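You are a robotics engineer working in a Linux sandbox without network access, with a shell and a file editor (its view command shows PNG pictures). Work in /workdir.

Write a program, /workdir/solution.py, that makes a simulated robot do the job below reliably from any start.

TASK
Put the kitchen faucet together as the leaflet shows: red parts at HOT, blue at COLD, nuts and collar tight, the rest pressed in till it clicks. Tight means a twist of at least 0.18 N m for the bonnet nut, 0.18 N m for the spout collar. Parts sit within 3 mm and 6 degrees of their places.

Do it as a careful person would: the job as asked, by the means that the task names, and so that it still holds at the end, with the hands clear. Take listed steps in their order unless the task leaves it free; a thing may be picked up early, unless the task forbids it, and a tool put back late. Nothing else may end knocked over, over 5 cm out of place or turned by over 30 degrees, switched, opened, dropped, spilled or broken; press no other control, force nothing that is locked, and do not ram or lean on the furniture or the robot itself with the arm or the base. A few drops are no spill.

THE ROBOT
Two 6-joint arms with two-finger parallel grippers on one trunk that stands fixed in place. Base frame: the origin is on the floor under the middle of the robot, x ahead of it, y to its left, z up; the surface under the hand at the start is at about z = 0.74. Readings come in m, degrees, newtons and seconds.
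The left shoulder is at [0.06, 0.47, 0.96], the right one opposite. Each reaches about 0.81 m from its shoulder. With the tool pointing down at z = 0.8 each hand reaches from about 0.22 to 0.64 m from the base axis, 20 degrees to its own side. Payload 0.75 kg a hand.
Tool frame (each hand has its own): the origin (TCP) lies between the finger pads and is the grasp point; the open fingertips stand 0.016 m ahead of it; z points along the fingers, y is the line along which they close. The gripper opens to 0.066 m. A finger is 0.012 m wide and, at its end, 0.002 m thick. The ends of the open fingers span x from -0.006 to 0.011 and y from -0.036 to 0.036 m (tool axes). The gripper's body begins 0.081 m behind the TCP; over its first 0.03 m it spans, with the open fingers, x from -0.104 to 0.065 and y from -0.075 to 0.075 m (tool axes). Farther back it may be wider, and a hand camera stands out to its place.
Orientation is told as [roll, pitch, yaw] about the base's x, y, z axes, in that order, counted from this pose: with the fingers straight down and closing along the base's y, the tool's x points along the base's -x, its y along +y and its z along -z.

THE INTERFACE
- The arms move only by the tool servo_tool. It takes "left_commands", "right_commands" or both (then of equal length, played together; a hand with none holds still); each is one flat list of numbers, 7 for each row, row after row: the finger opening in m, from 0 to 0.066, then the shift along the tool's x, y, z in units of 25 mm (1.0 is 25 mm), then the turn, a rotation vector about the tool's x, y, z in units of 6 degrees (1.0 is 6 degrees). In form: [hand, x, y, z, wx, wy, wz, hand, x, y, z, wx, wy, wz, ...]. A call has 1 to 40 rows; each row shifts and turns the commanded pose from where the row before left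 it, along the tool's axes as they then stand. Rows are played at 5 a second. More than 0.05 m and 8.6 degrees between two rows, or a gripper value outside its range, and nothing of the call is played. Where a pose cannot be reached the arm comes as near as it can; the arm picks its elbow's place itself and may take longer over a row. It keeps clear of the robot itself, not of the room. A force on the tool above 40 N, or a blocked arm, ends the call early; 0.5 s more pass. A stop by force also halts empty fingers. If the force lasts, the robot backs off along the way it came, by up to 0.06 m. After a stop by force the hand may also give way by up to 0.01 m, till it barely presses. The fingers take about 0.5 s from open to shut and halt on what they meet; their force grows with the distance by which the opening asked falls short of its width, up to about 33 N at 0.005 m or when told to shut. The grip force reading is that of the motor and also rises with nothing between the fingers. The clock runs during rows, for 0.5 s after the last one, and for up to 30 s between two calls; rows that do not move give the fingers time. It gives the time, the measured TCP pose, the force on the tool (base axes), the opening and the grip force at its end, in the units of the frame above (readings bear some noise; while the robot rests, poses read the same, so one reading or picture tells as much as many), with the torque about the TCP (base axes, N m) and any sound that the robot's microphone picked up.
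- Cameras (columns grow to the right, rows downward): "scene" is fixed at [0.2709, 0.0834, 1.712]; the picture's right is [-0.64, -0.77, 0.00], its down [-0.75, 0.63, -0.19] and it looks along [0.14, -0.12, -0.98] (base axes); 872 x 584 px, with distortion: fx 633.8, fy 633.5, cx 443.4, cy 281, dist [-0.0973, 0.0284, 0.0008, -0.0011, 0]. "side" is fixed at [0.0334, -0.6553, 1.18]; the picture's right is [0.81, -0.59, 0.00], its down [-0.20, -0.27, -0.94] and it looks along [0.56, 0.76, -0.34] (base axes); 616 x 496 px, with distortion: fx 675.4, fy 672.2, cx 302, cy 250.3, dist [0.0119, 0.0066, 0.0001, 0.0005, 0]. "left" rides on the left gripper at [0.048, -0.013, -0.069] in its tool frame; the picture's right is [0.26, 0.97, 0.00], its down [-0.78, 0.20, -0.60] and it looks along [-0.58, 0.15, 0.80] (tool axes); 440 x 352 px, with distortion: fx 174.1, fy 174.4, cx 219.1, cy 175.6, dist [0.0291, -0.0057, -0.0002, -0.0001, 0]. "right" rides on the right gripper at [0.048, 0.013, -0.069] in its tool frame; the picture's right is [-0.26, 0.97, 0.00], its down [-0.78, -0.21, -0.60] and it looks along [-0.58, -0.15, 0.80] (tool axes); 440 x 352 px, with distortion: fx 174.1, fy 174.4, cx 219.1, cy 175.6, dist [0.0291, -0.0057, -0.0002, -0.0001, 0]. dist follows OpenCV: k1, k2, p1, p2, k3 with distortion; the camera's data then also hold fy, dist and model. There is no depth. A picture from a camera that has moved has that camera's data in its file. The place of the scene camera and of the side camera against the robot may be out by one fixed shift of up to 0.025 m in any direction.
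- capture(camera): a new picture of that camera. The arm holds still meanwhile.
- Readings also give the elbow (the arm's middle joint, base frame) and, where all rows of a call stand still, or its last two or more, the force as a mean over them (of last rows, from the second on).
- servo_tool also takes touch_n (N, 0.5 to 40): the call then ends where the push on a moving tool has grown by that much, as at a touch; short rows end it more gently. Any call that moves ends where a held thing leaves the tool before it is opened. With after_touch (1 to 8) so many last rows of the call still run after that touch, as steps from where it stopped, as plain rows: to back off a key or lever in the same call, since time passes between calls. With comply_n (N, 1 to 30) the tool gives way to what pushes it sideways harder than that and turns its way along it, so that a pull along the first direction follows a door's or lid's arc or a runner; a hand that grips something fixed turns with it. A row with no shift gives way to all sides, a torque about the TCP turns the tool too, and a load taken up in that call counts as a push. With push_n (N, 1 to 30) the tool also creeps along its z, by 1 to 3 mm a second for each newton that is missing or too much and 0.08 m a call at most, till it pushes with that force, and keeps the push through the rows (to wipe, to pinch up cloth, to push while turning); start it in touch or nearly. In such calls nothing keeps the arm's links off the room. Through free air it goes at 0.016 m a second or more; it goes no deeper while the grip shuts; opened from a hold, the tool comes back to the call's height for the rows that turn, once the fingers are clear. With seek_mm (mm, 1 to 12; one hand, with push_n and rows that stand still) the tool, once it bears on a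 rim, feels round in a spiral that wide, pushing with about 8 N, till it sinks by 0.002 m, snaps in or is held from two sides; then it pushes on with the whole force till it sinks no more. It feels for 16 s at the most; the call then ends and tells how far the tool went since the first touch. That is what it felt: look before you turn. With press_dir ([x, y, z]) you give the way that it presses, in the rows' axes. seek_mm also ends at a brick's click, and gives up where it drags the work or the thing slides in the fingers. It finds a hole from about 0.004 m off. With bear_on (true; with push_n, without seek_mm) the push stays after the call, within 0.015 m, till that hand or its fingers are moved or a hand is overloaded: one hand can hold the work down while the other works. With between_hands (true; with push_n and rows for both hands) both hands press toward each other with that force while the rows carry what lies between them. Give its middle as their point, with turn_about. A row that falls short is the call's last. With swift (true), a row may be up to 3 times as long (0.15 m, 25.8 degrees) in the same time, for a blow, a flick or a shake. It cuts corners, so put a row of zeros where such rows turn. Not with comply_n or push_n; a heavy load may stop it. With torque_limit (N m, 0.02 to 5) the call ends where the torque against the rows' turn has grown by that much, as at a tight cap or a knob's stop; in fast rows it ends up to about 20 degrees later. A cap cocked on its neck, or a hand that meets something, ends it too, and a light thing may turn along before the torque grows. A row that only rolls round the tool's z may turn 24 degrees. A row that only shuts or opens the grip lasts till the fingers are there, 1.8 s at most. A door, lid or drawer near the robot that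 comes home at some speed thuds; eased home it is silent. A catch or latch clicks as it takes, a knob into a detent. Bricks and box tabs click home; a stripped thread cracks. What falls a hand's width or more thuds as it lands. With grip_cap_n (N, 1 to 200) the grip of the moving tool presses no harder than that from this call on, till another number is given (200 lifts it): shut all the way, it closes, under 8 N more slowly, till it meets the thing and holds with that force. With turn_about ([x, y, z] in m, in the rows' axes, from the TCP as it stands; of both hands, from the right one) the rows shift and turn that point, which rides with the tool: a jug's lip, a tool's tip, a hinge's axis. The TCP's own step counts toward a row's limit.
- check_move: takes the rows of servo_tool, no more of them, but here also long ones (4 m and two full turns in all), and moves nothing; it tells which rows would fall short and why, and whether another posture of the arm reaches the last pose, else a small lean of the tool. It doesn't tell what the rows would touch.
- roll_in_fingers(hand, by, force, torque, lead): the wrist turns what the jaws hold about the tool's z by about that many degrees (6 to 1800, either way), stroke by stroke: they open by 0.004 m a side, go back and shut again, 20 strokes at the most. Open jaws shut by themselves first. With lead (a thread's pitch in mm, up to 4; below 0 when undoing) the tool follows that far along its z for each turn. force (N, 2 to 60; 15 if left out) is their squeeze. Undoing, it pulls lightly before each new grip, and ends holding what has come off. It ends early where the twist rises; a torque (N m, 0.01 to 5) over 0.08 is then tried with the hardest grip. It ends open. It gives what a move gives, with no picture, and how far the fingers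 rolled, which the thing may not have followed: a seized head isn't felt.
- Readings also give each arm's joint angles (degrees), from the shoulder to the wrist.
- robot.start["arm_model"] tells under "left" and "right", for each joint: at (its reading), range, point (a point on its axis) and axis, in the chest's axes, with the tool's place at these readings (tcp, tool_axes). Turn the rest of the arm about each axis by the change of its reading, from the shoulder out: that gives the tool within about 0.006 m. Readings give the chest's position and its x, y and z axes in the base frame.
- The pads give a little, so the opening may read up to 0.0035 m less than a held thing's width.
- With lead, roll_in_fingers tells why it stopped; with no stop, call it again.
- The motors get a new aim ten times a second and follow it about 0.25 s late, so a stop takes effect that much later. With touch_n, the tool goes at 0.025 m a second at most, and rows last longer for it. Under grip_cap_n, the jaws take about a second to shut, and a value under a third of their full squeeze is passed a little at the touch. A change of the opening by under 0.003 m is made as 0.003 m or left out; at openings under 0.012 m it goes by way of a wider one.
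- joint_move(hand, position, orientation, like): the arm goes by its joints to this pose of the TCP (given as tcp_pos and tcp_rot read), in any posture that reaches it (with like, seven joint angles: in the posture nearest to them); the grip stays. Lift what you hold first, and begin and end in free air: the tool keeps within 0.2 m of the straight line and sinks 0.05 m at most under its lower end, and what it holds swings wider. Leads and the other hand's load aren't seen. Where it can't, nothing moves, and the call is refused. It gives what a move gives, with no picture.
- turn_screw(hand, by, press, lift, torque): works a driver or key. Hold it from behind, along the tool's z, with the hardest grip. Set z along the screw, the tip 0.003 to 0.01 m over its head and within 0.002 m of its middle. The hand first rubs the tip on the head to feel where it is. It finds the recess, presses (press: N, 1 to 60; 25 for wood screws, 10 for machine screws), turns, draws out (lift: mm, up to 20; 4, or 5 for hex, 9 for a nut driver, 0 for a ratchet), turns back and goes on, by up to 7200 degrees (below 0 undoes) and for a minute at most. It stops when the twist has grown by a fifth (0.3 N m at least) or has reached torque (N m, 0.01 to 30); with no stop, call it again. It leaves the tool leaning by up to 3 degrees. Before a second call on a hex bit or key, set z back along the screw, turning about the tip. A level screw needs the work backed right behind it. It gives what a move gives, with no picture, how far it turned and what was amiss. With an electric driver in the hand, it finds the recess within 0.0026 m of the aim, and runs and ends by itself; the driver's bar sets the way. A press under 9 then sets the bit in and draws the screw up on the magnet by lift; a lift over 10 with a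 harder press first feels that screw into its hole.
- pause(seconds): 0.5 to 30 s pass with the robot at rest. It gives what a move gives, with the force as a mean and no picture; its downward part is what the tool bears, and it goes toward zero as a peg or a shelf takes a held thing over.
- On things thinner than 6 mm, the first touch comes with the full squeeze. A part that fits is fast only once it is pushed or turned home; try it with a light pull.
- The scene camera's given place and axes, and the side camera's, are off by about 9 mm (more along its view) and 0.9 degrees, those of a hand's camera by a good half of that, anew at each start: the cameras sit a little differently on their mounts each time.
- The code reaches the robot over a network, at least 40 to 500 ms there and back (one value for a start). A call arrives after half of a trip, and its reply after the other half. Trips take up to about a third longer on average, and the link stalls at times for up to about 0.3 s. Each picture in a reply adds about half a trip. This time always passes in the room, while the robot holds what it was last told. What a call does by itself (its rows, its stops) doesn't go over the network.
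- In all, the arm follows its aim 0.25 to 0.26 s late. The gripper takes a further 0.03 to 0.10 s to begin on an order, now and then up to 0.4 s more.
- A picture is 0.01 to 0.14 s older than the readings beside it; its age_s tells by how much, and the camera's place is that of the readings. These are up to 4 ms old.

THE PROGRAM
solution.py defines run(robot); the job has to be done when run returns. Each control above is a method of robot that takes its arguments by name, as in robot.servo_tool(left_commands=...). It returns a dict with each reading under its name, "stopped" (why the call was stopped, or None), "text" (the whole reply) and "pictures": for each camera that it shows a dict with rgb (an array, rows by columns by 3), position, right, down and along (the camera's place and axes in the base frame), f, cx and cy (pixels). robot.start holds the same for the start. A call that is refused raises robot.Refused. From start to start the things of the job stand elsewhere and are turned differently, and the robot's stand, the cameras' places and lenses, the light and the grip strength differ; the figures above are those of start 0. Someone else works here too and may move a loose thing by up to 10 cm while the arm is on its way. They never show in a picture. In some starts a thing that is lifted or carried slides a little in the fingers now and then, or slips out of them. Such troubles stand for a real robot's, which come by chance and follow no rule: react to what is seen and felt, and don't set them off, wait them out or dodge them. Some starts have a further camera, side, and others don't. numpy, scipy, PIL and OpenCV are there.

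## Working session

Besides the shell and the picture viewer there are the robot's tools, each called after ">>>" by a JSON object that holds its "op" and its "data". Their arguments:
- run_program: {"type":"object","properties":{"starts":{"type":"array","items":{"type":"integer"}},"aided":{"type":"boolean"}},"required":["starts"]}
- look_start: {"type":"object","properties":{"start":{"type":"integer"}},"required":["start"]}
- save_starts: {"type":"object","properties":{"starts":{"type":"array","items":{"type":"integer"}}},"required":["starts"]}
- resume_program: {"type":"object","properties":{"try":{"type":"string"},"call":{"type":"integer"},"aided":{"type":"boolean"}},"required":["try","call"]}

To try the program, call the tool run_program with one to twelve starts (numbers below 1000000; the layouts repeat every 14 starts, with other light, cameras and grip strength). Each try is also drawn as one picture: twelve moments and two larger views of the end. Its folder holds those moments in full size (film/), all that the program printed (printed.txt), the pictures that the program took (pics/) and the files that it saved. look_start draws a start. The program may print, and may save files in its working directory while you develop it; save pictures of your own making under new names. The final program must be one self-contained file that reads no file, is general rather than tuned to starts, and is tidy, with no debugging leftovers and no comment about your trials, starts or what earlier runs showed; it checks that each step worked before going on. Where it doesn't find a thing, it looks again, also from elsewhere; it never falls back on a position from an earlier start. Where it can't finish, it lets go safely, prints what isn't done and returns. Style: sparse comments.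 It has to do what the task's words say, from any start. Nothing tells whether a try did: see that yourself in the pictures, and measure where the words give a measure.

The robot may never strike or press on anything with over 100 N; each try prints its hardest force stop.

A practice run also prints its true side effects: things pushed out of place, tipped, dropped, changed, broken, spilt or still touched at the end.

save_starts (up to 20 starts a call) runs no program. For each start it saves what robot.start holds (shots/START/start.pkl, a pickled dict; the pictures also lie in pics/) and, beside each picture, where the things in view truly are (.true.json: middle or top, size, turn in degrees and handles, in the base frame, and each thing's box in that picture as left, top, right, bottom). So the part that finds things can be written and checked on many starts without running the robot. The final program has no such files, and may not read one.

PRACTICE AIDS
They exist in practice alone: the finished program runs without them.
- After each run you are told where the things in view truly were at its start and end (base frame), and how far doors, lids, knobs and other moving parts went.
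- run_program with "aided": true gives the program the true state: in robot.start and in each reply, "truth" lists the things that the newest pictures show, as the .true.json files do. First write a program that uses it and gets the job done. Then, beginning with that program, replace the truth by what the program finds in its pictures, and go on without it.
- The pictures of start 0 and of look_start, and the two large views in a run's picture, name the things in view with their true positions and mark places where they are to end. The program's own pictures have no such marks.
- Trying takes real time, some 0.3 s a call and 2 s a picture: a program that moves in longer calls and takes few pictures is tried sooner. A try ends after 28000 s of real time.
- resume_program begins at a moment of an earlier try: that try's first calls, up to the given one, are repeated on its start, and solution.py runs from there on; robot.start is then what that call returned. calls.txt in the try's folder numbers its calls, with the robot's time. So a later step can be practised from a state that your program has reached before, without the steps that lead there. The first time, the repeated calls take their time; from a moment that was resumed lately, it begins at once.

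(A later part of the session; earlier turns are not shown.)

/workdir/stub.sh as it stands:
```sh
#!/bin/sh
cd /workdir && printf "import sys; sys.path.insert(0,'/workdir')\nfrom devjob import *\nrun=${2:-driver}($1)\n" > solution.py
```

View /workdir/v/a.png

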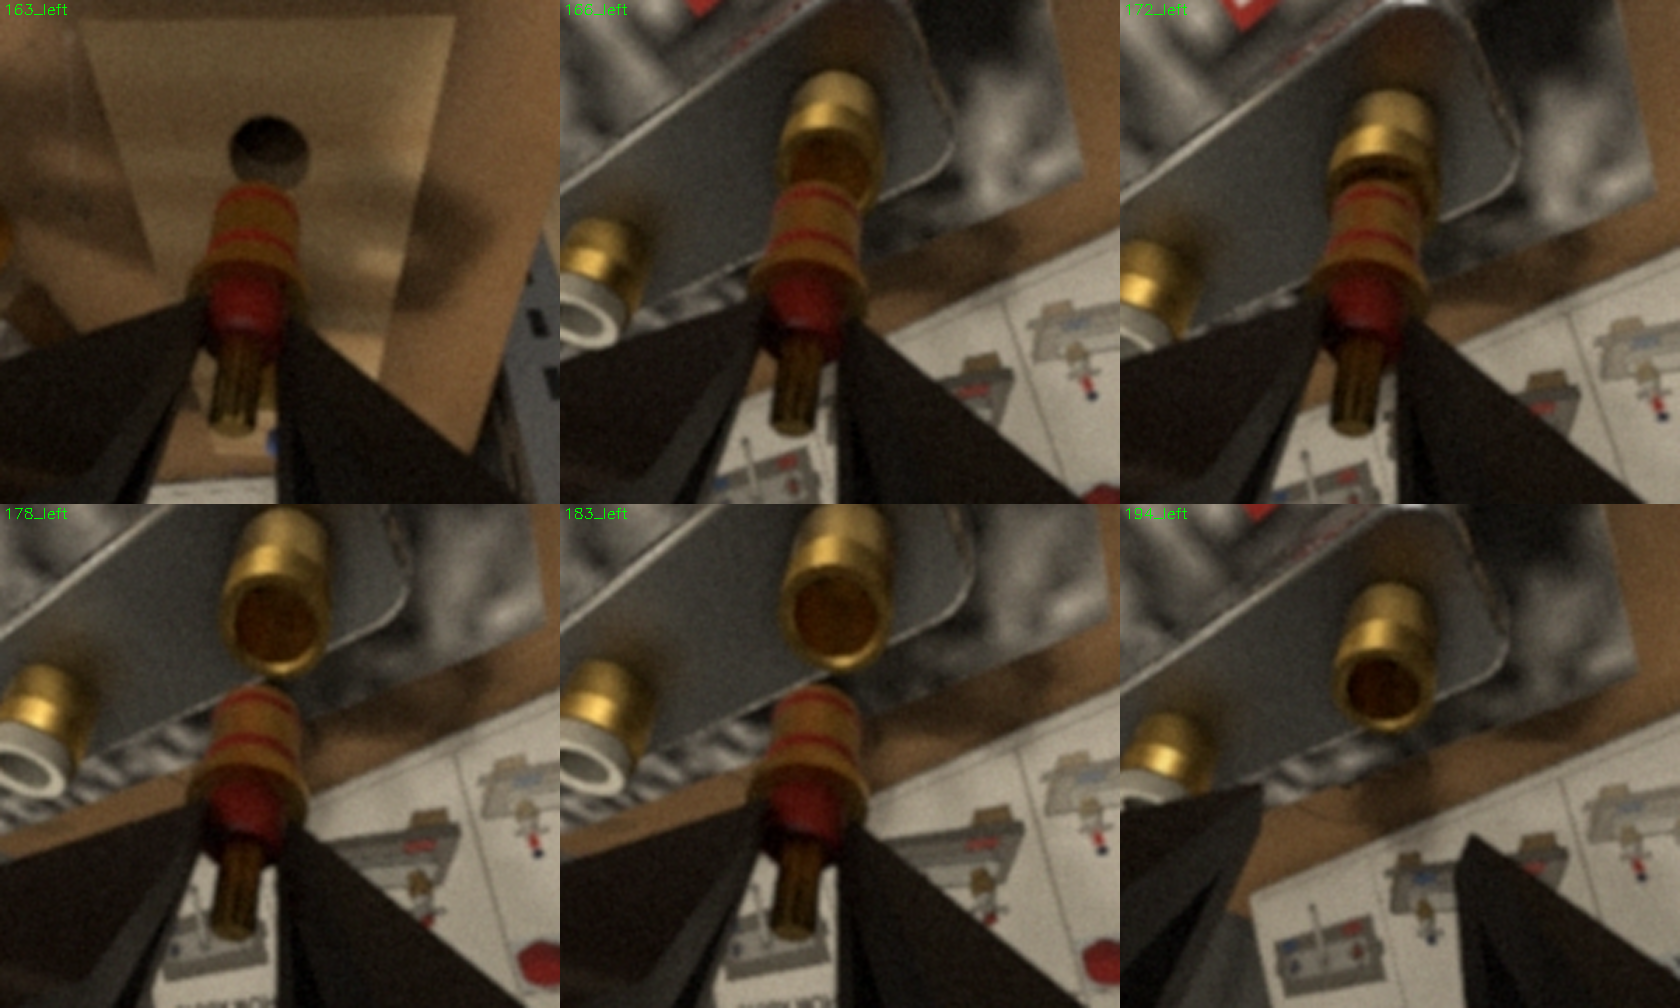

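```bash
cd /workdir && grep -n "^def refit" -A40 solution.py; grep -n "^def search" -A28 solution.py; grep -n "^class Fit" -A75 solution.py; grep -n "    def look" -A16 solution.py; grep -n "^CARTRIDGE\|^def cartridge\|RED_CARTRIDGE *[,=].*=" -A6 solution.py | head -40; grep -n "^class Picture" -A45 solution.py
```

```text
1411:def refit(arm, views, model):
1412-    """Fits the held part anew. Only clear evidence counts for its having swivelled or sunk between the pads."""
1413-    shape, grip = arm.thing.shape, RECIPES[arm.thing.shape].grip
1414-    pads, long = pivot(arm), shape.height > .016
1415-    spin = spread(.01, [.01, .01, .01 if len(views) > 1 else 2])
1416-    cov = lambda deg: adjoint(pads) @ spread([1.5, 1.5, .3], [.6, .6, deg]) @ adjoint(pads).T + spin
1417-    swivels = pads @ lattice(*[span(.006, .002)] * 2, [0], span(20 * DEG * long, 4 * DEG)) @ inv(pads)
1418-    drops = lattice([0], [0], [0] if shape is SPOUT else np.arange(0, grip - shape.height, -.004), [0])
1419-    fit = Fit(views, model, arm.gripped, cov(.7))
1420-    slid = search(views, model, arm.gripped, cov(3 if long else 1), (swivels[:, None] @ drops).reshape(-1, 4, 4), 5)
1421-    sideways = norm(apply(inv(slid.T) @ arm.gripped, grip * UP)[:2])
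1422-    if slid.score > (1.2 + .12 * sideways / MM) * fit.score + 2:
1423-        fit, arm.gripped = slid, slid.T
1424-    arm.held = fit.T
1425-
1426-
1427-class Descent:
1428-    """A held part that goes straight down toward a pose, with heights counted from there."""
1429-
1430-    def __init__(self, arm, T):
1431-        self.arm, self.T = arm, T
1432-
1433-    def at(self, z):
1434-        return raised(self.T, z) @ inv(self.arm.held)
1435-
1436-    @property
1437-    def foot(self):
1438-        return self.arm.held[:3, 3]
1439-
1440-    @property
1441-    def level(self):
1442-        return apply(self.arm.tool, self.foot)[2] - self.T[2, 3]
1443-
1444-    def push(self, z, force=0):
1445-        self.arm.move(self.at(z), .004, load=-force * UP, tip=self.foot)
1446-
1447-    def enter(self, rim, rest):
1448-        """Takes the foot past a rim, feeling for the hole if it catches."""
1449-        caught = lambda: self.level > max(rim - .0035, (rim + rest) / 2)
1450-        self.push(max(rim - .005, rest))
1451-        if caught():
253:def search(views, model, T, cov, moves, tries=3, blur=1., reaches=(3, 2, 1.5, 1.5), most=400):
254-    """The best fit among the most promising of the moves."""
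255-    scores = sum(evidence(pic, inv(camera) @ T, model, moves, blur, most) for pic, camera in views)
256-    fits = [Fit(views, model, T @ move, cov, reaches) for move in peaks(moves, scores, tries, 3 * MM)]
257-    return max(fits, key=lambda f: f.score)
258-
259-
260-def scan(pics, model, low, high, z, yaws, count):
261-    """Likely poses of an upright model in a rectangle, by all the pictures that show it."""
262-    poses, scores, tile = [], [], .064
263-    shifts = lattice(*[np.arange(-.03, .031, .004)] * 2, [0], [0])
264-    for x, y in itertools.product(*(np.arange(a + tile / 2, b + tile / 2, tile) for a, b in zip(low, high))):
265-        near = [pic for pic in pics if pic.sees(shifts[::51, :3, 3] + [x, y, z]).any()]
266-        for yaw in yaws if near else []:
267-            T, moves = upright([x, y, z], yaw), upright([0, 0, 0], -yaw) @ shifts @ upright([0, 0, 0], yaw)
268-            poses.append(T @ moves)
269-            total = sum(evidence(pic, inv(pic.T) @ T, model, moves, 1.5, 48) for pic in near)
270-            scores.append(total / np.sqrt(len(near) + 1))
271-    return list(peaks(np.concatenate(poses), np.concatenate(scores), count, .02)) if poses else []
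272-
273-
274-def lattice(*ranges):
275-    """All moves by x, y, z and yaw from four lists."""
276-    x, y, z, a = (g.ravel() for g in np.meshgrid(*ranges))
277-    moves = np.tile(np.eye(4), (len(x), 1, 1))
278-    moves[:, :3, 3] = np.c_[x, y, z]
279-    moves[:, :2, :2] = np.c_[np.cos(a), -np.sin(a), np.sin(a), np.cos(a)].reshape(-1, 2, 2)
280-    return moves
281-
184:class Fit:
185-    """Fits a model's edges to views, given as pairs of a picture and its camera's pose.
186-
187-    T is the model's pose and cov how far it may be off, in its own frame."""
188-
189-    def __init__(self, views, model, T, cov, reaches=(4, 3, 2, 1.5, 1.5)):
190-        x, prior = np.zeros(6), inv(cov)
191-        self.T, self.info, self.quality, self.support = T, np.zeros((6, 6)), 0., 0.
192-        for reach in reaches:
193-            found = [self.match(pic, inv(camera) @ T, x, model, reach) for pic, camera in views]
194-            found = [f for f in found if f]
195-            if not found:
196-                return
197-            misses = lambda x: np.concatenate([f[0](x) for f in found])
198-            weight = np.concatenate([f[1] for f in found])
199-            r, sigma, step = misses(x), max(.3, reach / 4), np.zeros(6)
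200-            J = np.stack([(misses(x + e * 1e-5) - r) / 1e-5 for e in np.eye(6)], 1)
201-            for power in (1, 1, 2, 2):
202-                w = weight / (1 + ((r + J @ step) / sigma) ** 2) ** power / (2 * sigma) ** 2
203-                H = J.T @ (J * w[:, None])
204-                step = -solve(H + prior, J.T @ (w * r) + prior @ x)
205-            x = x + step
206-        hits = weight * (abs(misses(x)) < .8)
207-        self.T, self.info, self.quality, self.support = T @ twist(x), H, hits.mean(), hits.sum()
208-
209-    @property
210-    def score(self):
211-        return self.quality * self.support
212-
213-    @staticmethod
214-    def match(pic, T, x, model, reach):
215-        edges = model(inv(T @ twist(x))[:3, 3])
216-        u, n, ok = pic.project(T @ twist(x), edges)
217-        if ok.sum() < 8:
218-            return None
219-        P, u, n = edges[0][ok], u[ok], n[ok]
220-        offset, weight = pic.probe(u, n, edges[3][ok], reach)
221-        target = u + n * offset[:, None]
222-        return lambda x: ((pic.pixels(apply(T @ twist(x), P)) - target) * n).sum(1), weight
223-
224-
225-def evidence(pic, T, model, moves, blur, most):
226-    """Edge evidence for a model at T in the camera's frame after each of the moves."""
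227-    edges = model(inv(T)[:3, 3])
228-    edges = [e[::len(e) // most + 1] for e in edges]
229-    n, kind = pic.project(T, edges)[1], edges[3]
230-    tinted = (kind > ANY) & (kind < DARK)
231-    mix = np.c_[HUES[kind] * tinted[:, None], np.where(kind == DARK, -.5, .5) * ~tinted]
232-    scores = []
233-    for chunk in np.array_split(T @ moves, len(moves) // 2000 + 1):
234-        X = (edges[0] @ chunk[:, :3, :3].transpose(0, 2, 1) + chunk[:, None, :3, 3]).astype(np.float32)
235-        u = pic.pixels(X)
236-        gx, gy = (np.einsum("mnc,nc->mn", pic.sample(u, slope), mix) for slope in pic.slopes(blur))
237-        across, along = -gx * n[:, 0] - gy * n[:, 1], abs(gx * n[:, 1] - gy * n[:, 0])
238-        across, along = np.where(kind == ANY, abs(across) / 2, across), np.where(kind == ANY, along / 2, along / 4)
239-        gain = np.sqrt(np.clip(across, 0, .1)) - np.sqrt(np.minimum(along, .1)) - .01
240-        scores.append((gain * pic.shows(X, u)).mean(1))
241-    return np.concatenate(scores)
242-
243-
244-def peaks(poses, scores, count, apart):
245-    """The best of the poses, each some way off the others."""
246-    scores = scores.copy()
247-    for _ in range(min(count, len(scores))):
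248-        best = poses[scores.argmax()]
249-        yield best
250-        scores[(abs(poses - best)[:, :3] / [20 * apart, 20 * apart, 20 * apart, apart]).max((1, 2)) < 1] = -np.inf
251-
252-
253-def search(views, model, T, cov, moves, tries=3, blur=1., reaches=(3, 2, 1.5, 1.5), most=400):
254-    """The best fit among the most promising of the moves."""
255-    scores = sum(evidence(pic, inv(camera) @ T, model, moves, blur, most) for pic, camera in views)
256-    fits = [Fit(views, model, T @ move, cov, reaches) for move in peaks(moves, scores, tries, 3 * MM)]
257-    return max(fits, key=lambda f: f.score)
258-
259-
909:    def look(self):
910-        pic = Picture(self.robot.capture(camera=self.side)["pictures"][self.side])
911-        pic.T, pic.q = self.tool @ self.eye, self.q
912-        for hull in gripper_hulls(self.width):
913-            pic.cover(apply(inv(self.eye), hull))
914-        return pic
915-
916-    def find_fingers(self):
917-        """Places the camera against the open fingers."""
918-        pic = self.look()
919-        pic.free[:] = 1
920-        moves = lattice(span(.014, .002), span(.014, .002), span(.018, .002), [0])
921-        fit = search([(pic, self.mount)], fingers(self.width), np.eye(4), spread(4, .5), moves, 4, 1.5, (6, 4, 3, 2, 1.5, 1.5))
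922-        if fit.quality < .7:
923-            return False
924-        eye = inv(fit.T) @ self.mount
925-        self.finger_fit = eye, inv(inv(adjoint(eye).T @ fit.info @ adjoint(eye) + np.eye(6)) + spread(.2, .15))
--
1563:    def look(self, arm):
1564-        pic = arm.look()
1565-        arm.register(pic, self.room.faucet)
1566-        return pic
1567-
1568-    def overhead(self):
1569-        """The scene camera's picture, placed by the faucet in it, or None."""
1570-        pic = Picture(self.robot.capture(camera="scene")["pictures"]["scene"])
1571-        pic.T = pose(np.mean([arm.errors[:3] for arm in self.arms], 0)) @ self.arms[0].base @ pic.T
1572-        fit = find_faucet(pic, self.room.faucet, spread(20, 1.2))
1573-        if fit:
1574-            pic.T = inv(fit.T) @ pic.T
1575-            return pic
1576-
1577-    def tour(self, arm, change):
1578-        """Calibrates an arm on the faucet in a round of views, and returns their pictures."""
1579-        pics = []
--
1797:    def look_ahead(self):
1798-        """Moves the parts that the spout will bar the way to. One that can't be had doesn't hold up the others."""
1799-        for shape, port in STEPS[self.done + 1:]:
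1800-            with contextlib.suppress(Trouble):
1801-                self.persist(shape.name, self.stage, shape, port, [Thing(SPOUT, upright(RECIPES[SPOUT].seat(MIDDLE)))])
1802-
1803-    def fetch(self, shape, port):
1804-        """Gets a part into a hand."""
1805-        for _ in range(4):
1806-            thing = self.stage(shape, port)
1807-            _, arm, grasp = self.plan(thing, RECIPES[shape].seat(port))
1808-            if not arm:
1809-                self.make_room(thing)
1810-            elif self.pick(arm, thing, grasp):
1811-                return arm
1812-        raise Lost(f"couldn't get hold of the {shape.name}")
1813-
597:def cartridge(name, colour):
598-    return Part(name, [(10, 0, 25), (12.45, 25, 28), (8.2, 28, 40), (3.9, 40, 56)],
599-                [(3.25, 56, ANY, ROUND), (8, 38.4, colour, FAR), (8.2, 28, colour, NEAR), (3.9, 40, ANY, NEAR),
600-                 (12.45, 28, ANY, ROUND), (12.45, 25, ANY, NEAR)],
601-                [(3.9, 41, 55, ANY), (8.2, 29, 38, colour), (10, 15, 24, ANY)],
602-                [(10, 4, 7, colour), (10, 17, 20, colour), (8.2, 28.3, 39.7, colour)])
603-
--
609:RED_CARTRIDGE, BLUE_CARTRIDGE = cartridge("red cartridge", RED), cartridge("blue cartridge", BLUE)
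610-RED_BUTTON, BLUE_BUTTON = button("red button", RED), button("blue button", BLUE)
611-NUT = Part("bonnet nut", [(17, 16, 18.2), (18.9, 0, 16)],
612-           [(17, 18.2, ANY, ROUND), (8.55, 16.8, ANY, ROUND), (18.9, 1.2, BRASS, NEAR)],
613-           [(18.9, 2, 15, BRASS)], bores=(14.4, 8.55))
614-COLLAR = Part("spout collar", [(18.5, 23, 25.1), (20.4, 0, 23)], [(18.45, 25.1, GREY, ROUND), (9.72, 23.95, ANY, ROUND)],
615-              bores=(15.9, 9.72))
107:class Picture:
108-    def __init__(self, data):
109-        self.rgb = cv2.GaussianBlur(data["rgb"].astype(np.float32), (0, 0), .6)
110-        self.f = np.array([data["f"], data.get("fy", data["f"])])
111-        self.centre = np.array([data["cx"], data["cy"]])
112-        self.dist = np.array(data.get("dist", np.zeros(5)))
113-        self.T = pose(data["position"], nearest_rotation([data[k] for k in ("right", "down", "along")]))
114-        self.free = np.ones(self.rgb.shape[:2], np.uint8)
115-
116-    def slopes(self, blur):
117-        """Gradients of the tint and of the brightness, along the columns and the rows."""
118-        known = self.__dict__.setdefault("known", {})
119-        if blur not in known:
120-            image = cv2.GaussianBlur(self.rgb, (0, 0), blur)
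121-            light = image.mean(2, keepdims=True) + 10
122-            known[blur] = [cv2.Sobel(np.dstack([image / light, np.log(light)]), cv2.CV_32F, *d) / 8 for d in ((1, 0), (0, 1))]
123-        return known[blur]
124-
125-    def pixels(self, X):
126-        n = np.clip(X[..., :2] / np.maximum(X[..., 2:], 1e-4), -1.9, 1.9)
127-        x, y, k = n[..., 0], n[..., 1], self.dist
128-        r = x * x + y * y
129-        g = 1 + r * (k[0] + r * k[1])
130-        return np.stack([x * g + 2 * k[2] * x * y + k[3] * (r + 2 * x * x),
131-                         y * g + 2 * k[3] * x * y + k[2] * (r + 2 * y * y)], -1) * self.f + self.centre
132-
133-    def shows(self, X, u):
134-        h, w = self.free.shape
135-        i, j = np.round(u[..., 1]).astype(int), np.round(u[..., 0]).astype(int)
136-        inside = (X[..., 2] > .008) & (i > 1) & (j > 1) & (i < h - 2) & (j < w - 2)
137-        return inside & (self.free[np.clip(i, 0, h - 1), np.clip(j, 0, w - 1)] > 0)
138-
139-    def sees(self, P):
140-        """Tells which points in the outer frame it shows from near enough."""
141-        X = apply(inv(self.T), P)
142-        return self.shows(X, self.pixels(X)) & (norm(X, axis=-1) < .5)
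143-
144-    def sample(self, u, image=None):
145-        u = u.astype(np.float32)
146-        return cv2.remap(self.rgb if image is None else image, u[..., 0], u[..., 1],
147-                         cv2.INTER_LINEAR, borderMode=cv2.BORDER_REPLICATE)
148-
149-    def cover(self, X, margin=3):
150-        """Marks the hull of points in the camera's frame as hidden."""
151-        hull = cv2.convexHull(np.round(self.pixels(X)).astype(np.int32))
152-        cv2.fillConvexPoly(self.free, hull, 0)
```

```bash
cd /workdir && grep -n "^def pivot" -A10 solution.py; grep -n "^class Arm" -A40 solution.py | head -80; cat lib.py; cat o.sh; grep -c "SLID" runs/*/log.txt 2>/dev/null | grep -v ":0" | wc -l; ls runs/065_start340; cat runs/069_start351/pics/172_left.json | head -c 900
```

```text
1394:def pivot(arm):
1395-    """The pads in the held part's frame, with z along the line on which they close."""
1396-    return inv(arm.gripped) @ pose(PAD, expm([np.pi / 2, 0, 0]))
1397-
1398-
1399-def regain(arm, views):
1400-    """Finds the held spout by its outline when it has slid so far that its O-ring is out of sight."""
1401-    pads = pivot(arm)
1402-    cov = adjoint(pads) @ spread([2, 2, .3], [.6, .6, 3]) @ adjoint(pads).T + spread(.01, [.01, .01, 3])
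1403-    swivels = pads @ lattice([0], [0], [0], span(12 * DEG, 3 * DEG)) @ inv(pads)
1404-    drops = lattice([0], span(.003, .003), np.arange(.008, -.061, -.004), span(12 * DEG, 4 * DEG))
682:class Arm:
683-    """Moves one arm in the faucet's frame, calibrated by what its camera sees."""
684-
685-    def __init__(self, robot, side):
686-        self.robot, self.side, self.sign = robot, side, 1 if side == "left" else -1
687-        start, model = robot.start, robot.start["arm_model"][side]
688-        chest = pose(start["chest position"], nearest_rotation(start["chest axes"]))
689-        self.zero = np.radians(model["at"])[JOINTS]
690-        self.limits = np.radians(model["range"])[JOINTS] + np.array([3, -3]) * DEG
691-        self.points = apply(chest, np.array(model["point"])[JOINTS])
692-        axes = np.array(model["axis"])[JOINTS] @ chest[:3, :3].T
693-        self.axes = axes / norm(axes, axis=1)[:, None]
694-        self.rest = chest @ pose(model["tcp"], nearest_rotation(model["tool_axes"]))
695-        self.base, self.errors, self.sightings = pose([-.5, 0, 0]), np.zeros(15), {}
696-        self.cov, self.fix = np.diag(1 / CALIBRATION_PRIOR), np.eye(4)
697-        self.sounds, self.failures = [], []
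698-        self.read(start)
699-        self.mount = inv(self.chain(self.q)[0]) @ Picture(start["pictures"][side]).T
700-        self.finger_fit = self.thing = self.held = self.gripped = None
701-        self.opening, self.sag, self.drift, self.rub = OPEN, SAG.copy(), np.zeros(6), np.zeros(6)
702-        self.aim, self.load = self.q - SAG, np.zeros(3)
703-
704-    # Kinematics
705-
706-    def chain(self, q):
707-        """Tool pose and Jacobian in the base frame, as the motors reckon them."""
708-        T, points, axes = np.eye(4), [], []
709-        for point, axis, turn in zip(self.points, self.axes, q - self.zero):
710-            points.append(apply(T, point))
711-            axes.append(T[:3, :3] @ axis)
712-            R = expm(axis * turn)
713-            T = T @ pose(point - R @ point, R)
714-        T, axes = T @ self.rest, np.array(axes)
715-        return T, np.r_[np.cross(axes, T[:3, 3] - np.array(points)).T, axes.T]
716-
717-    def forward(self, q):
718-        """True tool pose and Jacobian in the faucet's frame."""
719-        T, J = self.chain(q + self.errors[3:9])
720-        B = self.fix @ pose(self.errors[:3]) @ self.base
721-        return B @ T, np.kron(np.eye(2), B[:3, :3]) @ J
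722-
import glob as _g
for _f in sorted(_g.glob(__import__('os').environ.get('SRC','/workdir/src')+'/*.py')): exec(compile(open(_f).read(),_f,'exec'))
import pickle,sys,time
from mont import mont
np.set_printoptions(precision=2,suppress=True,linewidth=190)
S6=np.r_[[1000]*3,[1/DEG]*3]
def overlay(pic,L,s=2,gamma=.7,crop=None,mask=True):
    """L: list of (T model->camera, model, colour)"""
    im=cv2.resize((255*(np.clip(pic.rgb[...,::-1],0,255)/255.)**gamma).astype(np.uint8),None,fx=s,fy=s,interpolation=cv2.INTER_CUBIC)
    if mask:
        cs=cv2.findContours(cv2.resize(1-pic.free,None,fx=s,fy=s,interpolation=cv2.INTER_NEAREST),cv2.RETR_LIST,cv2.CHAIN_APPROX_SIMPLE)[0]; cv2.drawContours(im,cs,-1,(255,128,0),1)
    for T,model,col in L:
        E=model(inv(T)[:3,3]); u,n,ok=pic.project(T,E)
        for p in u[ok]: cv2.circle(im,tuple(np.round(((p+.5)*s-.5)*16).astype(int).tolist()),12,col,-1,cv2.LINE_AA,4)
    if crop is not None: im=im[crop[1]*s:crop[3]*s,crop[0]*s:crop[2]*s]
    return im
d=$(ls -d runs/* | tail -1); [ -n "$2" ] && d=runs/$2; echo $d; sed 's/  */ /g; s/\[ /[/g; s/ \]/]/g' $d/out.txt | tail -n +${1:-1} | cut -c1-${W:-260}
0
calls.txt
ck_d0.pkl
ck_d10.pkl
ck_d2.pkl
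film
film.png
log.pkl
moves.pkl
out.txt
pics
pics.pkl
printed.txt
solution.py
{"position": [0.4496, 0.1452, 0.939], "right": [0.5239, 0.8462, -0.0971], "down": [0.5121, -0.2219, 0.8297], "along": [0.6805, -0.4845, -0.5497], "f": 174.1, "cx": 219.1, "cy": 175.6, "fy": 174.4, "dist": [0.0291, -0.0057, -0.0002, -0.0001, 0], "model": "radial", "age_s": 0.024}
```

```bash
cd /workdir && grep -h "inspect-SLID" runs/0[3-6]*/out.txt | wc -l; grep -h "  inspect" runs/0[3-6]*/out.txt | wc -l; grep "inspect-SLID" runs/0[3-6]*/out.txt | sed 's/  */ /g; s/runs.//; s/out.txt//; s/reg[^q]*q/q/' | cut -c1-190 | head -70; sed -n 722,740p solution.py; sed -n 925,956p solution.py
```

```text
283
3806
032_start63/:53 t131 inspect-SLID q 0.48 s 35 d [-1.2 -0.2 3.0 0.1 1.0 -0.0] w 25.5 foot[2.1 -1.9 14.0] tilt[0.8 0.9] | true-est [-0.8 -0.5 0.0] yaw -38 tilt 1
032_start63/:763 t1299 inspect-SLID q 0.69 s 71 d [-1.0 0.0 0.7 0.1 -3.7 0.3] w 25.5 foot[1.2 -2.0 34.2] tilt[-2.4 2.5] yaw -0.2 | true-est [-0.9 0.0 -2.2] yaw 2 tilt 4
032_start63/:796 t1340 inspect-SLID q 0.65 s 67 d [-2.6 0.1 1.8 0.3 -8.9 1.3] w 25.5 foot[-201.2 -37.8 -55.4] tilt[-2.6 -8.3] yaw 25.1 | true-est [-1.4 -4.1 -5.6] yaw 28 tilt 8
032_start64/:665 t1160 inspect-SLID q 0.51 s 164 d [0.5 0.0 0.4 -0.8 1.2 -0.1] w 17.3 foot[-1.2 -1.4 -25.0] tilt[0.2 1.2] yaw 1.0 | true-est [2.0 2.3 3.0] yaw 2 tilt 0
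032_start64/:813 t1372 inspect-SLID q 0.96 s 22 d [1.8 0.1 -3.0 -0.0 -0.3 0.0] w 17.5 foot[-219.0 25.2 -52.4] tilt[0.0 -0.5] | true-est [1.2 -1.0 -1.6] yaw 14 tilt 0
032_start65/:52 t122 inspect-SLID q 0.50 s 38 d [-0.4 0.0 4.2 -0.1 2.1 0.1] w 25.0 foot[-0.3 0.1 13.5] tilt[1.5 1.7] | true-est [0.8 0.1 0.5] yaw 62 tilt 1
032_start65/:790 t1311 inspect-SLID q 0.64 s 66 d [0.6 0.0 -1.7 -0.1 -10.9 -0.4] w 25.4 foot[-167.6 26.0 -56.2] tilt[-2.7 10.2] yaw 62.9 | true-est [0.2 2.5 -9.8] yaw -28 tilt 12
032_start67/:58 t151 inspect-SLID q 0.58 s 43 d [0.1 -0.0 1.0 -0.1 2.5 0.0] w 25.7 foot[-4.0 -0.1 14.1] tilt[2.4 2.0] | true-est [1.5 -0.1 -0.1] yaw -58 tilt 2
032_start67/:619 t1204 inspect-SLID q 0.65 s 63 d [-0.4 0.2 -0.5 0.5 -2.6 1.8] w 25.7 foot[-101.2 24.2 -58.1] tilt[-1.9 2.1] yaw 11.2 | true-est [0.7 -0.8 -3.9] yaw 12 tilt 4
032_start67/:688 t1338 inspect-SLID q 0.57 s 185 d [5.0 0.0 4.4 -0.8 -0.1 -0.9] w 17.2 foot[-0.2 1.2 -29.8] tilt[-0.0 -0.2] yaw 0.3 | true-est [2.2 -0.3 9.8] yaw 1 tilt 1
032_start67/:720 t1392 inspect-SLID q 0.54 s 55 d [-0.1 0.1 0.3 0.2 -8.8 1.2] w 25.7 foot[-165.1 46.5 -57.9] tilt[4.4 7.3] yaw 105.4 | true-est [0.5 3.3 -6.1] yaw 105 tilt 8
032_start68/:50 t122 inspect-SLID q 0.56 s 40 d [-0.3 0.1 0.6 0.0 -1.1 0.0] w 25.3 foot[-71.4 -140.4 -32.3] tilt[0.2 -1.1] | true-est [0.0 -1.4 -0.7] yaw 5 tilt 0
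032_start68/:52 t128 inspect-SLID q 0.53 s 38 d [0.2 0.0 0.8 -0.0 3.1 0.0] w 25.3 foot[-2.0 -1.0 16.0] tilt[2.4 2.2] | true-est [1.2 0.7 0.0] yaw -40 tilt 2
032_start68/:1075 t1752 inspect-SLID q 0.96 s 21 d [-2.8 0.1 -0.8 -0.0 -0.2 0.0] w 17.5 foot[-164.7 9.3 -52.8] tilt[-0.0 -0.3] | true-est [0.0 -0.8 -0.2] yaw -15 tilt 0
032_start69/:752 t1276 inspect-SLID q 0.63 s 63 d [1.1 -0.1 -1.5 -0.2 -3.3 -0.6] w 26.6 foot[0.6 0.9 34.8] tilt[-2.4 2.6] yaw 0.4 | true-est [0.7 -0.9 -3.8] yaw -1 tilt 4
032_start70/:452 t792 inspect-SLID q 0.70 s 65 d [0.3 0.2 -0.2 0.1 0.5 -0.0] w 34.5 foot[-2.2 -1.2 47.3] tilt[0.9 0.7] | true-est [1.0 -0.2 -0.3] yaw -52 tilt 1
032_start70/:596 t1032 inspect-SLID q 0.59 s 59 d [1.4 0.3 -0.4 0.7 -4.0 1.1] w 27.6 foot[-167.9 -49.8 -66.2] tilt[-2.1 -3.1] yaw 103.5 | true-est [1.4 1.1 -5.8] yaw 14 tilt 8
032_start71/:59 t133 inspect-SLID q 0.49 s 36 d [-1.3 -0.2 2.1 0.1 0.6 -0.0] w 25.1 foot[1.5 0.4 1.5] tilt[0.4 0.6] | true-est [-1.1 -1.4 1.5] yaw -43 tilt 0
032_start72/:50 t130 inspect-SLID q 0.56 s 44 d [-1.7 -0.1 3.3 -0.1 0.9 0.1] w 25.4 foot[-85.3 -124.2 -34.1] tilt[0.3 0.2] | true-est [0.2 -1.0 1.1] yaw -7 tilt 1
032_start72/:795 t1503 inspect-SLID q 0.57 s 62 d [-3.5 0.0 2.4 -0.0 -7.5 0.1] w 26.1 foot[-119.9 21.1 -56.7] tilt[-7.3 -2.7] yaw 64.4 | true-est [-3.4 -1.4 -3.3] yaw -24 tilt 6
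032_start72/:888 t1653 inspect-SLID q 0.58 s 185 d [6.4 -0.0 6.7 -0.0 -0.1 0.1] w 17.2 foot[0.0 1.1 -30.9] tilt[0.1 -0.1] yaw -0.3 | true-est [2.1 -0.7 5.9] yaw 0 tilt 0
032_start72/:923 t1715 inspect-SLID q 0.66 s 67 d [-1.5 0.1 1.7 0.3 -5.1 0.6] w 26.7 foot[1.0 -1.0 45.8] tilt[-3.0 3.4] yaw 179.0 | true-est [-2.6 2.8 -0.8] yaw 88 tilt 3
032_start73/:52 t132 inspect-SLID q 0.52 s 40 d [-0.9 -0.2 2.7 0.1 1.4 -0.1] w 25.6 foot[-1.1 -0.0 14.0] tilt[1.2 1.3] | true-est [-0.7 -1.1 1.0] yaw -38 tilt 1
032_start73/:759 t1312 inspect-SLID q 0.57 s 59 d [-2.3 -0.0 -1.4 -0.3 -0.6 -1.0] w 27.2 foot[-205.9 17.0 -56.2] tilt[0.2 0.4] yaw 39.7 | true-est [-0.9 1.3 -2.8] yaw 38 tilt 1
032_start74/:54 t143 inspect-SLID q 0.44 s 33 d [-1.8 -0.2 4.2 0.0 1.8 -0.0] w 25.1 foot[-0.9 0.1 14.9] tilt[1.4 1.7] | true-est [-0.6 -1.3 1.1] yaw -47 tilt 1
032_start74/:655 t1168 inspect-SLID q 0.64 s 69 d [-1.8 -0.0 1.6 -0.0 -14.9 -0.1] w 25.5 foot[-122.4 41.8 -58.6] tilt[-5.8 13.4] yaw 66.2 | true-est [-2.1 6.5 -7.4] yaw -23 tilt 12
032_start74/:804 t1404 inspect-SLID q 0.51 s 52 d [-0.6 -0.1 1.1 -0.1 -12.2 -0.0] w 25.5 foot[0.0 5.0 49.2] tilt[-8.4 -8.5] yaw -0.2 | true-est [-2.5 -2.6 -8.2] yaw -1 tilt 12
033_start74/:807 t1407 inspect-SLID q 0.54 s 53 d [-3.1 -0.1 5.5 0.1 -13.8 0.1] w 25.5 foot[3.7 8.7 45.4] tilt[-9.4 -10.0] yaw 0.4 | true-est [-5.2 -5.2 -6.4] yaw 1 tilt 13
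033_start74/:813 t1414 inspect-SLID q 0.57 s 56 d [2.4 0.1 -3.8 -0.0 1.5 -1.2] w 25.5 foot[-2.0 -3.4 38.2] tilt[0.9 1.1] yaw 0.6 | true-est [0.5 -0.1 -0.2] yaw -1 tilt 1
034_start65/:790 t1317 inspect-SLID q 0.57 s 60 d [5.0 0.3 -5.3 -0.2 16.3 0.6] w 25.1 foot[-95.4 12.2 -50.0] tilt[-13.9 -7.9] yaw -17.3 | true-est [-4.1 -2.1 -15.0] yaw -15 tilt 16
034_start65/:854 t1411 inspect-SLID q 0.64 s 66 d [-4.4 -0.1 2.4 -0.1 -8.5 -0.1] w 25.4 foot[-162.4 34.5 -58.8] tilt[-7.7 -2.9] yaw 62.5 | true-est [-4.9 -2.0 -1.2] yaw -27 tilt 5
035_start75/:608 t1112 inspect-SLID q 0.54 s 55 d [-1.9 0.0 -0.3 -0.0 2.0 -0.1] w 27.6 foot[-97.9 43.4 -56.4] tilt[1.7 1.9] yaw 78.3 | true-est [2.3 1.6 -1.6] yaw -12 tilt 1
035_start75/:760 t1358 inspect-SLID q 0.63 s 66 d [-0.7 -0.0 2.4 0.1 -6.9 0.8] w 26.1 foot[2.2 -3.0 34.6] tilt[-4.9 4.8] yaw 179.0 | true-est [-0.9 1.6 -4.6] yaw 88 tilt 7
035_start76/:602 t1229 inspect-SLID q 0.57 s 60 d [-3.7 0.1 2.8 -0.2 -9.5 -1.1] w 25.5 foot[-132.0 40.1 -57.7] tilt[-7.0 -5.9] yaw -5.5 | true-est [-2.4 -2.6 -5.3] yaw -6 tilt 8
035_start76/:695 t1398 inspect-SLID q 0.63 s 203 d [0.2 0.0 -0.0 -0.4 1.5 0.1] w 17.2 foot[-0.9 -2.0 -22.4] tilt[0.8 2.0] yaw 0.7 | true-est [3.9 4.0 2.4] yaw 1 tilt 2
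035_start76/:727 t1457 inspect-SLID q 0.69 s 71 d [1.5 -0.1 -1.7 0.2 -1.3 0.7] w 26.8 foot[-167.4 -48.3 -56.1] tilt[0.4 0.8] yaw 12.2 | true-est [0.7 0.5 -1.9] yaw 14 tilt 2
035_start76/:758 t1513 inspect-SLID q 0.55 s 55 d [0.1 -0.0 0.7 -0.2 -11.2 -0.9] w 25.5 foot[-168.2 -77.5 -56.4] tilt[-10.6 -2.1] yaw 59.2 | true-est [-3.1 -1.2 -6.6] yaw 57 tilt 9
035_start77/:692 t1349 inspect-SLID q 0.61 s 59 d [-3.6 0.1 1.2 -0.5 -1.0 -1.2] w 27.8 foot[-129.3 -47.0 -58.2] tilt[-0.3 0.1] yaw 16.0 | true-est [-0.5 0.9 -0.8] yaw 14 tilt 0
035_start77/:725 t1408 inspect-SLID q 0.62 s 63 d [-2.6 0.1 -1.0 0.5 -1.8 1.3] w 25.7 foot[-202.7 -41.0 -53.2] tilt[-0.5 -1.4] yaw 20.8 | true-est [0.9 0.4 -4.8] yaw 23 tilt 4
035_start78/:62 t148 inspect-SLID q 0.48 s 36 d [0.1 0.1 -0.2 -0.0 0.6 0.0] w 25.9 foot[-1.4 -1.3 -0.5] tilt[0.9 0.7] | true-est [-0.2 0.3 0.5] yaw -63 tilt 0
035_start78/:210 t372 inspect-SLID q 0.54 s 42 d [-0.4 -0.3 -0.5 -0.1 2.8 0.1] w 39.4 foot[-0.1 -3.5 22.6] tilt[2.4 2.4] | true-est [-0.5 -0.5 -0.6] yaw 9 tilt 1
035_start78/:716 t1210 inspect-SLID q 0.52 s 170 d [18.7 0.0 20.6 1.1 0.6 0.1] w 17.0 foot[0.3 -0.1 -9.4] tilt[-0.4 0.7] yaw -0.9 | true-est [1.0 2.0 19.4] yaw 8 tilt 1
035_start78/:728 t1225 inspect-SLID q 0.65 s 207 d [-10.3 0.6 -12.8 -7.2 7.4 -4.5] w 17.3 foot[-1.6 -3.4 12.4] tilt[-0.2 5.8] yaw 8.5 | true-est [1.8 11.3 0.6] yaw 9 tilt 6
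035_start78/:806 t1329 inspect-SLID q 0.65 s 65 d [-1.3 -0.0 1.7 0.3 -7.7 1.3] w 28.5 foot[1.6 -3.1 20.8] tilt[-4.9 5.0] yaw -91.1 | true-est [-2.3 3.5 -4.8] yaw 268 tilt 6
035_start78/:812 t1335 inspect-SLID q 0.69 s 70 d [-1.3 0.2 3.2 0.2 -5.6 0.7] w 27.5 foot[3.7 -3.3 32.8] tilt[-4.3 4.3] yaw -90.3 | true-est [-3.4 3.7 -0.8] yaw 269 tilt 5
035_start78/:957 t1579 inspect-SLID q 0.83 s 19 d [1.6 0.1 -2.6 -0.0 -0.3 0.0] w 17.3 foot[-218.7 29.5 -50.0] tilt[-0.4 -1.0] | true-est [0.9 -1.3 -2.0] yaw 31 tilt 2
035_start79/:59 t153 inspect-SLID q 0.67 s 49 d [1.9 0.1 -6.2 -0.0 -3.0 0.0] w 25.2 foot[-112.3 -124.6 -33.4] tilt[2.2 -1.8] | true-est [-6.3 -5.2 -5.6] yaw 6 tilt 2
035_start79/:102 t227 inspect-SLID q 0.51 s 37 d [-0.2 -0.1 0.2 -0.1 -0.7 -0.0] w 25.2 foot[-0.0 1.1 2.6] tilt[-0.1 -0.5] | true-est [-16.3 4.4 -2.6] yaw -54 tilt 0
035_start79/:130 t286 inspect-SLID q 0.50 s 36 d [-0.1 -0.0 1.6 0.0 3.5 -0.0] w 24.8 foot[-0.6 -1.7 13.2] tilt[1.6 3.5] | true-est [-14.7 4.2 -2.2] yaw -38 tilt 1
035_start79/:163 t346 inspect-SLID q 0.45 s 32 d [0.1 0.0 -0.4 0.0 2.7 -0.0] w 24.8 foot[-0.5 -2.2 2.1] tilt[1.4 2.6] | true-est [-15.8 4.7 -2.1] yaw -36 tilt 0
035_start79/:175 t373 inspect-SLID q 0.46 s 33 d [-0.2 -0.0 0.1 0.1 2.4 -0.1] w 24.8 foot[-0.6 -2.5 4.4] tilt[1.4 2.5] | true-est [-15.7 4.0 -2.4] yaw -35 tilt 1
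035_start79/:222 t467 inspect-SLID q 0.38 s 27 d [-1.3 -0.1 2.6 -0.1 7.5 0.0] w 24.8 foot[-1.6 0.1 4.9] tilt[6.8 3.3] | true-est [-16.6 5.4 0.1] yaw -62 tilt 2
035_start79/:228 t472 inspect-SLID q 0.45 s 31 d [0.6 -0.1 -2.0 0.0 -3.4 0.1] w 24.8 foot[-0.5 1.1 5.6] tilt[-2.9 -2.0] | true-est [-19.8 6.4 -1.6] yaw -62 tilt 6
035_start79/:239 t499 inspect-SLID q 0.42 s 28 d [-0.0 -0.0 -0.3 0.1 2.8 -0.1] w 24.8 foot[-2.5 -1.0 4.9] tilt[2.5 1.6] | true-est [-17.7 6.5 -0.9] yaw -61 tilt 1
035_start79/:284 t573 inspect-SLID q 0.36 s 24 d [0.1 0.0 -0.6 -0.0 2.0 0.0] w 24.8 foot[-2.6 -0.6 4.5] tilt[1.6 1.6] | true-est [-17.6 5.0 -0.5] yaw -46 tilt 1
035_start79/:332 t669 inspect-SLID q 0.47 s 32 d [-1.3 0.0 1.3 0.0 2.7 0.1] w 24.8 foot[0.5 1.2 3.4] tilt[0.6 2.2] | true-est [-16.8 0.3 -3.4] yaw -17 tilt 1
035_start79/:363 t729 inspect-SLID q 0.52 s 30 d [-1.6 0.1 -3.9 0.0 8.3 0.0] w 24.8 foot[-2.1 -5.6 7.6] tilt[2.3 8.2] | true-est [-15.2 5.1 -7.6] yaw -16 tilt 1
035_start79/:425 t828 inspect-SLID q 0.52 s 32 d [4.6 -0.0 -4.4 -0.2 1.5 0.2] w 24.8 foot[-3.9 -6.7 7.4] tilt[2.2 0.5] | true-est [-12.3 9.1 -2.4] yaw -89 tilt 2
035_start79/:491 t953 inspect-SLID q 0.55 s 33 d [-0.8 0.0 0.9 0.1 -0.9 -0.1] w 24.8 foot[2.1 0.0 3.3] tilt[-1.2 0.1] | true-est [-18.4 10.5 -3.3] yaw -73 tilt 0
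035_start79/:586 t1180 inspect-SLID q 0.54 s 30 d [-1.0 0.1 0.7 0.0 -1.1 -0.1] w 24.8 foot[-220.2 -36.7 -64.5] tilt[0.4 -0.7] | true-est [-15.3 -7.9 -8.5] yaw 32 tilt 3
035_start80/:123 t237 inspect-SLID q 0.84 s 75 d [2.5 0.3 15.2 -0.3 0.3 0.1] w 7.0 foot[-24.4 141.8 -67.3] tilt[0.2 -0.4] | true-est [-0.3 0.0 0.3] yaw 16 tilt 1
035_start80/:896 t1576 inspect-SLID q 0.55 s 57 d [-0.8 -0.0 2.4 0.1 -11.4 0.5] w 25.3 foot[2.8 3.5 43.9] tilt[-7.7 -7.3] yaw -90.1 | true-est [-1.9 -2.4 -6.9] yaw 268 tilt 10
035_start82/:63 t145 inspect-SLID q 0.46 s 34 d [-0.4 0.0 0.3 -0.0 1.9 -0.1] w 25.4 foot[0.5 -0.3 4.1] tilt[1.1 1.3] | true-est [0.8 0.2 -0.1] yaw -40 tilt 0
035_start82/:790 t1305 inspect-SLID q 0.56 s 57 d [-4.8 -0.0 0.9 -0.1 -3.1 -0.3] w 27.1 foot[-172.6 10.1 -58.3] tilt[-1.1 2.2] yaw 77.5 | true-est [-1.9 4.1 -1.7] yaw -13 tilt 1
035_start83/:145 t276 inspect-SLID q 0.61 s 56 d [-0.5 0.0 -2.7 -0.1 0.6 0.0] w 14.3 foot[-159.3 177.9 -51.3] tilt[0.7 -0.6] | true-est [-0.5 -1.0 0.3] yaw 0 tilt 0
035_start83/:810 t1407 inspect-SLID q 0.58 s 63 d [-3.1 0.1 3.3 0.2 -12.1 0.5] w 25.7 foot[-111.0 7.3 -62.6] tilt[-9.1 7.3] yaw 95.2 | true-est [-5.4 3.8 -4.4] yaw 5 tilt 9
035_start83/:848 t1474 inspect-SLID q 0.65 s 67 d [-1.2 0.0 1.7 -0.2 -14.0 -0.9] w 25.4 foot[-134.6 -66.9 -58.8] tilt[-11.2 -6.9] yaw 76.3 | true-est [-3.7 -3.1 -7.2] yaw -13 tilt 12
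035_start83/:962 t1729 inspect-SLID q 0.73 s 16 d [2.5 0.0 -3.7 -0.0 0.1 -0.0] w 17.7 foot[-137.4 1.8 -52.4] tilt[0.0 0.4] | true-est [-0.1 -1.3 -9.6] yaw -43 tilt 37
035_start84/:753 t1491 inspect-SLID q 0.59 s 62 d [-0.1 -0.1 -0.1 0.6 -1.8 1.6] w 27.3 foot[-148.1 -20.5 -56.4] tilt[-0.5 -1.3] yaw 30.9 | true-est [-0.5 -1.0 -0.6] yaw 32 tilt 2
035_start85/:751 t1228 inspect-SLID q 0.55 s 57 d [0.5 0.0 -0.7 -0.1 -5.3 -0.6] w 25.7 foot[-178.9 -54.4 -54.8] tilt[-3.9 -3.5] yaw 0.7 | true-est [1.3 -0.1 -6.2] yaw -1 tilt 7

    @property
    def tool(self):
        return self.forward(self.q)[0]

    @property
    def eye(self):
        return self.mount @ twist(self.errors[9:])

    def azimuth(self, p):
        return bearing(p - apply(pose(self.errors[:3]) @ self.base, self.points[1]))

    def allows(self, q, spare=0):
        """Tells whether a posture keeps off the joints' ends, the singular postures and the robot's stand."""
        slack = min(*(q - self.limits[:, 0]), *(self.limits[:, 1] - q), q[2] - 17 * DEG, q[4] - 9 * DEG, 84 * DEG - abs(q[3]))
        if slack <= spare * 5 * DEG:
            return False
        return outside(apply(self.chain(q)[0], GRIPPER_BODY)[:, ::2] - PLATFORM).min() > .039 + spare * .007

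        self.finger_fit = eye, inv(inv(adjoint(eye).T @ fit.info @ adjoint(eye) + np.eye(6)) + spread(.2, .15))
        self.calibrate()
        return True

    def camera_jacobian(self, q):
        T, J = self.forward(q)
        back = adjoint(inv(self.eye)) @ np.kron(np.eye(2), T[:3, :3].T)
        return T @ self.eye, np.c_[back[:, :3], back @ J, np.eye(6)]

    def calibrate(self):
        """Solves for the base's shift, the joints' offsets and the camera's mounting."""
        self.fix = np.eye(4)
        for _ in range(3):
            terms = []
            for q, (seen, weight) in self.sightings.items():
                camera, J = self.camera_jacobian(np.array(q))
                terms.append((untwist(inv(seen) @ camera), J, weight))
            if self.finger_fit:
                terms.append((untwist(inv(self.finger_fit[0]) @ self.eye), np.eye(15)[9:], self.finger_fit[1]))
            step = np.zeros(15)
            for robust in (0, .1, .1, .1):
                A, b = np.diag(CALIBRATION_PRIOR), CALIBRATION_PRIOR * self.errors
                for e, J, W in terms:
                    left = e + J @ step
                    JW = J.T @ W / (1 + robust * left @ W @ left)
                    A, b = A + JW @ J, b + JW @ e
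                step = -solve(A, b)
            self.errors, self.cov = self.errors + step, inv(A)
            if abs(step).max() < 5e-4:
                break

    def register(self, pic, model=faucet_body):
```

```bash
cd /workdir && ./stub.sh "upto=2" driver && cat solution.py
```

```text
import sys; sys.path.insert(0,'/workdir')
from devjob import *
run=driver(upto=2)
```

>>> {"op": "run_program", "data": {"starts": [351], "aided": true}}

```text
start 351: the program ran to its end; ended at 226 s after 116 calls; force stops 0; side effects: none; picture: runs/070_start351/film.png
truly, at the start (base frame, m): red valve cartridge middle [0.406, 0.26, 0.772], turned -98.0 degrees; blue valve cartridge middle [0.46, 0.252, 0.772], turned -98.0 degrees; spout bushing middle [0.406, -0.261, 0.778], turned -86.0 degrees; bonnet nut middle [0.423, 0.142, 0.749], turned -104.0 degrees; bonnet nut middle [0.35, 0.131, 0.749], turned -80.0 degrees; cross handle middle [0.34, -0.067, 0.756], turned -70.0 degrees; cross handle middle [0.332, -0.157, 0.756], turned -89.0 degrees; red index button middle [0.51, 0.245, 0.76], turned -98.0 degrees; blue index button middle [0.554, 0.239, 0.76], turned -98.0 degrees; spout collar middle [0.331, 0.022, 0.752], turned -85.0 degrees; gooseneck spout middle [0.498, -0.221, 0.852], turned -86.0 degrees; cartridge board middle [0.477, 0.25, 0.749], turned -98.0 degrees; spout board middle [0.48, -0.24, 0.762], turned -86.0 degrees
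truly, at the end (base frame, m): red valve cartridge middle [0.51, 0.102, 0.838], turned -104.0 degrees; blue valve cartridge middle [0.46, 0.252, 0.772], turned -98.0 degrees; spout bushing middle [0.509, 0.0, 0.829], turned -28.0 degrees; bonnet nut middle [0.423, 0.142, 0.749], turned -104.0 degrees; bonnet nut middle [0.35, 0.131, 0.749], turned -80.0 degrees; cross handle middle [0.34, -0.067, 0.756], turned -70.0 degrees; cross handle middle [0.332, -0.157, 0.756], turned -89.0 degrees; red index button middle [0.51, 0.245, 0.76], turned -98.0 degrees; blue index button middle [0.554, 0.239, 0.76], turned -98.0 degrees; spout collar middle [0.331, 0.022, 0.752], turned -85.0 degrees; gooseneck spout middle [0.496, -0.22, 0.852], turned -86.0 degrees; spout board middle [0.479, -0.24, 0.762], turned -86.0 degrees; cartridge board middle [0.477, 0.25, 0.749], turned -98.0 degrees
done 2
```

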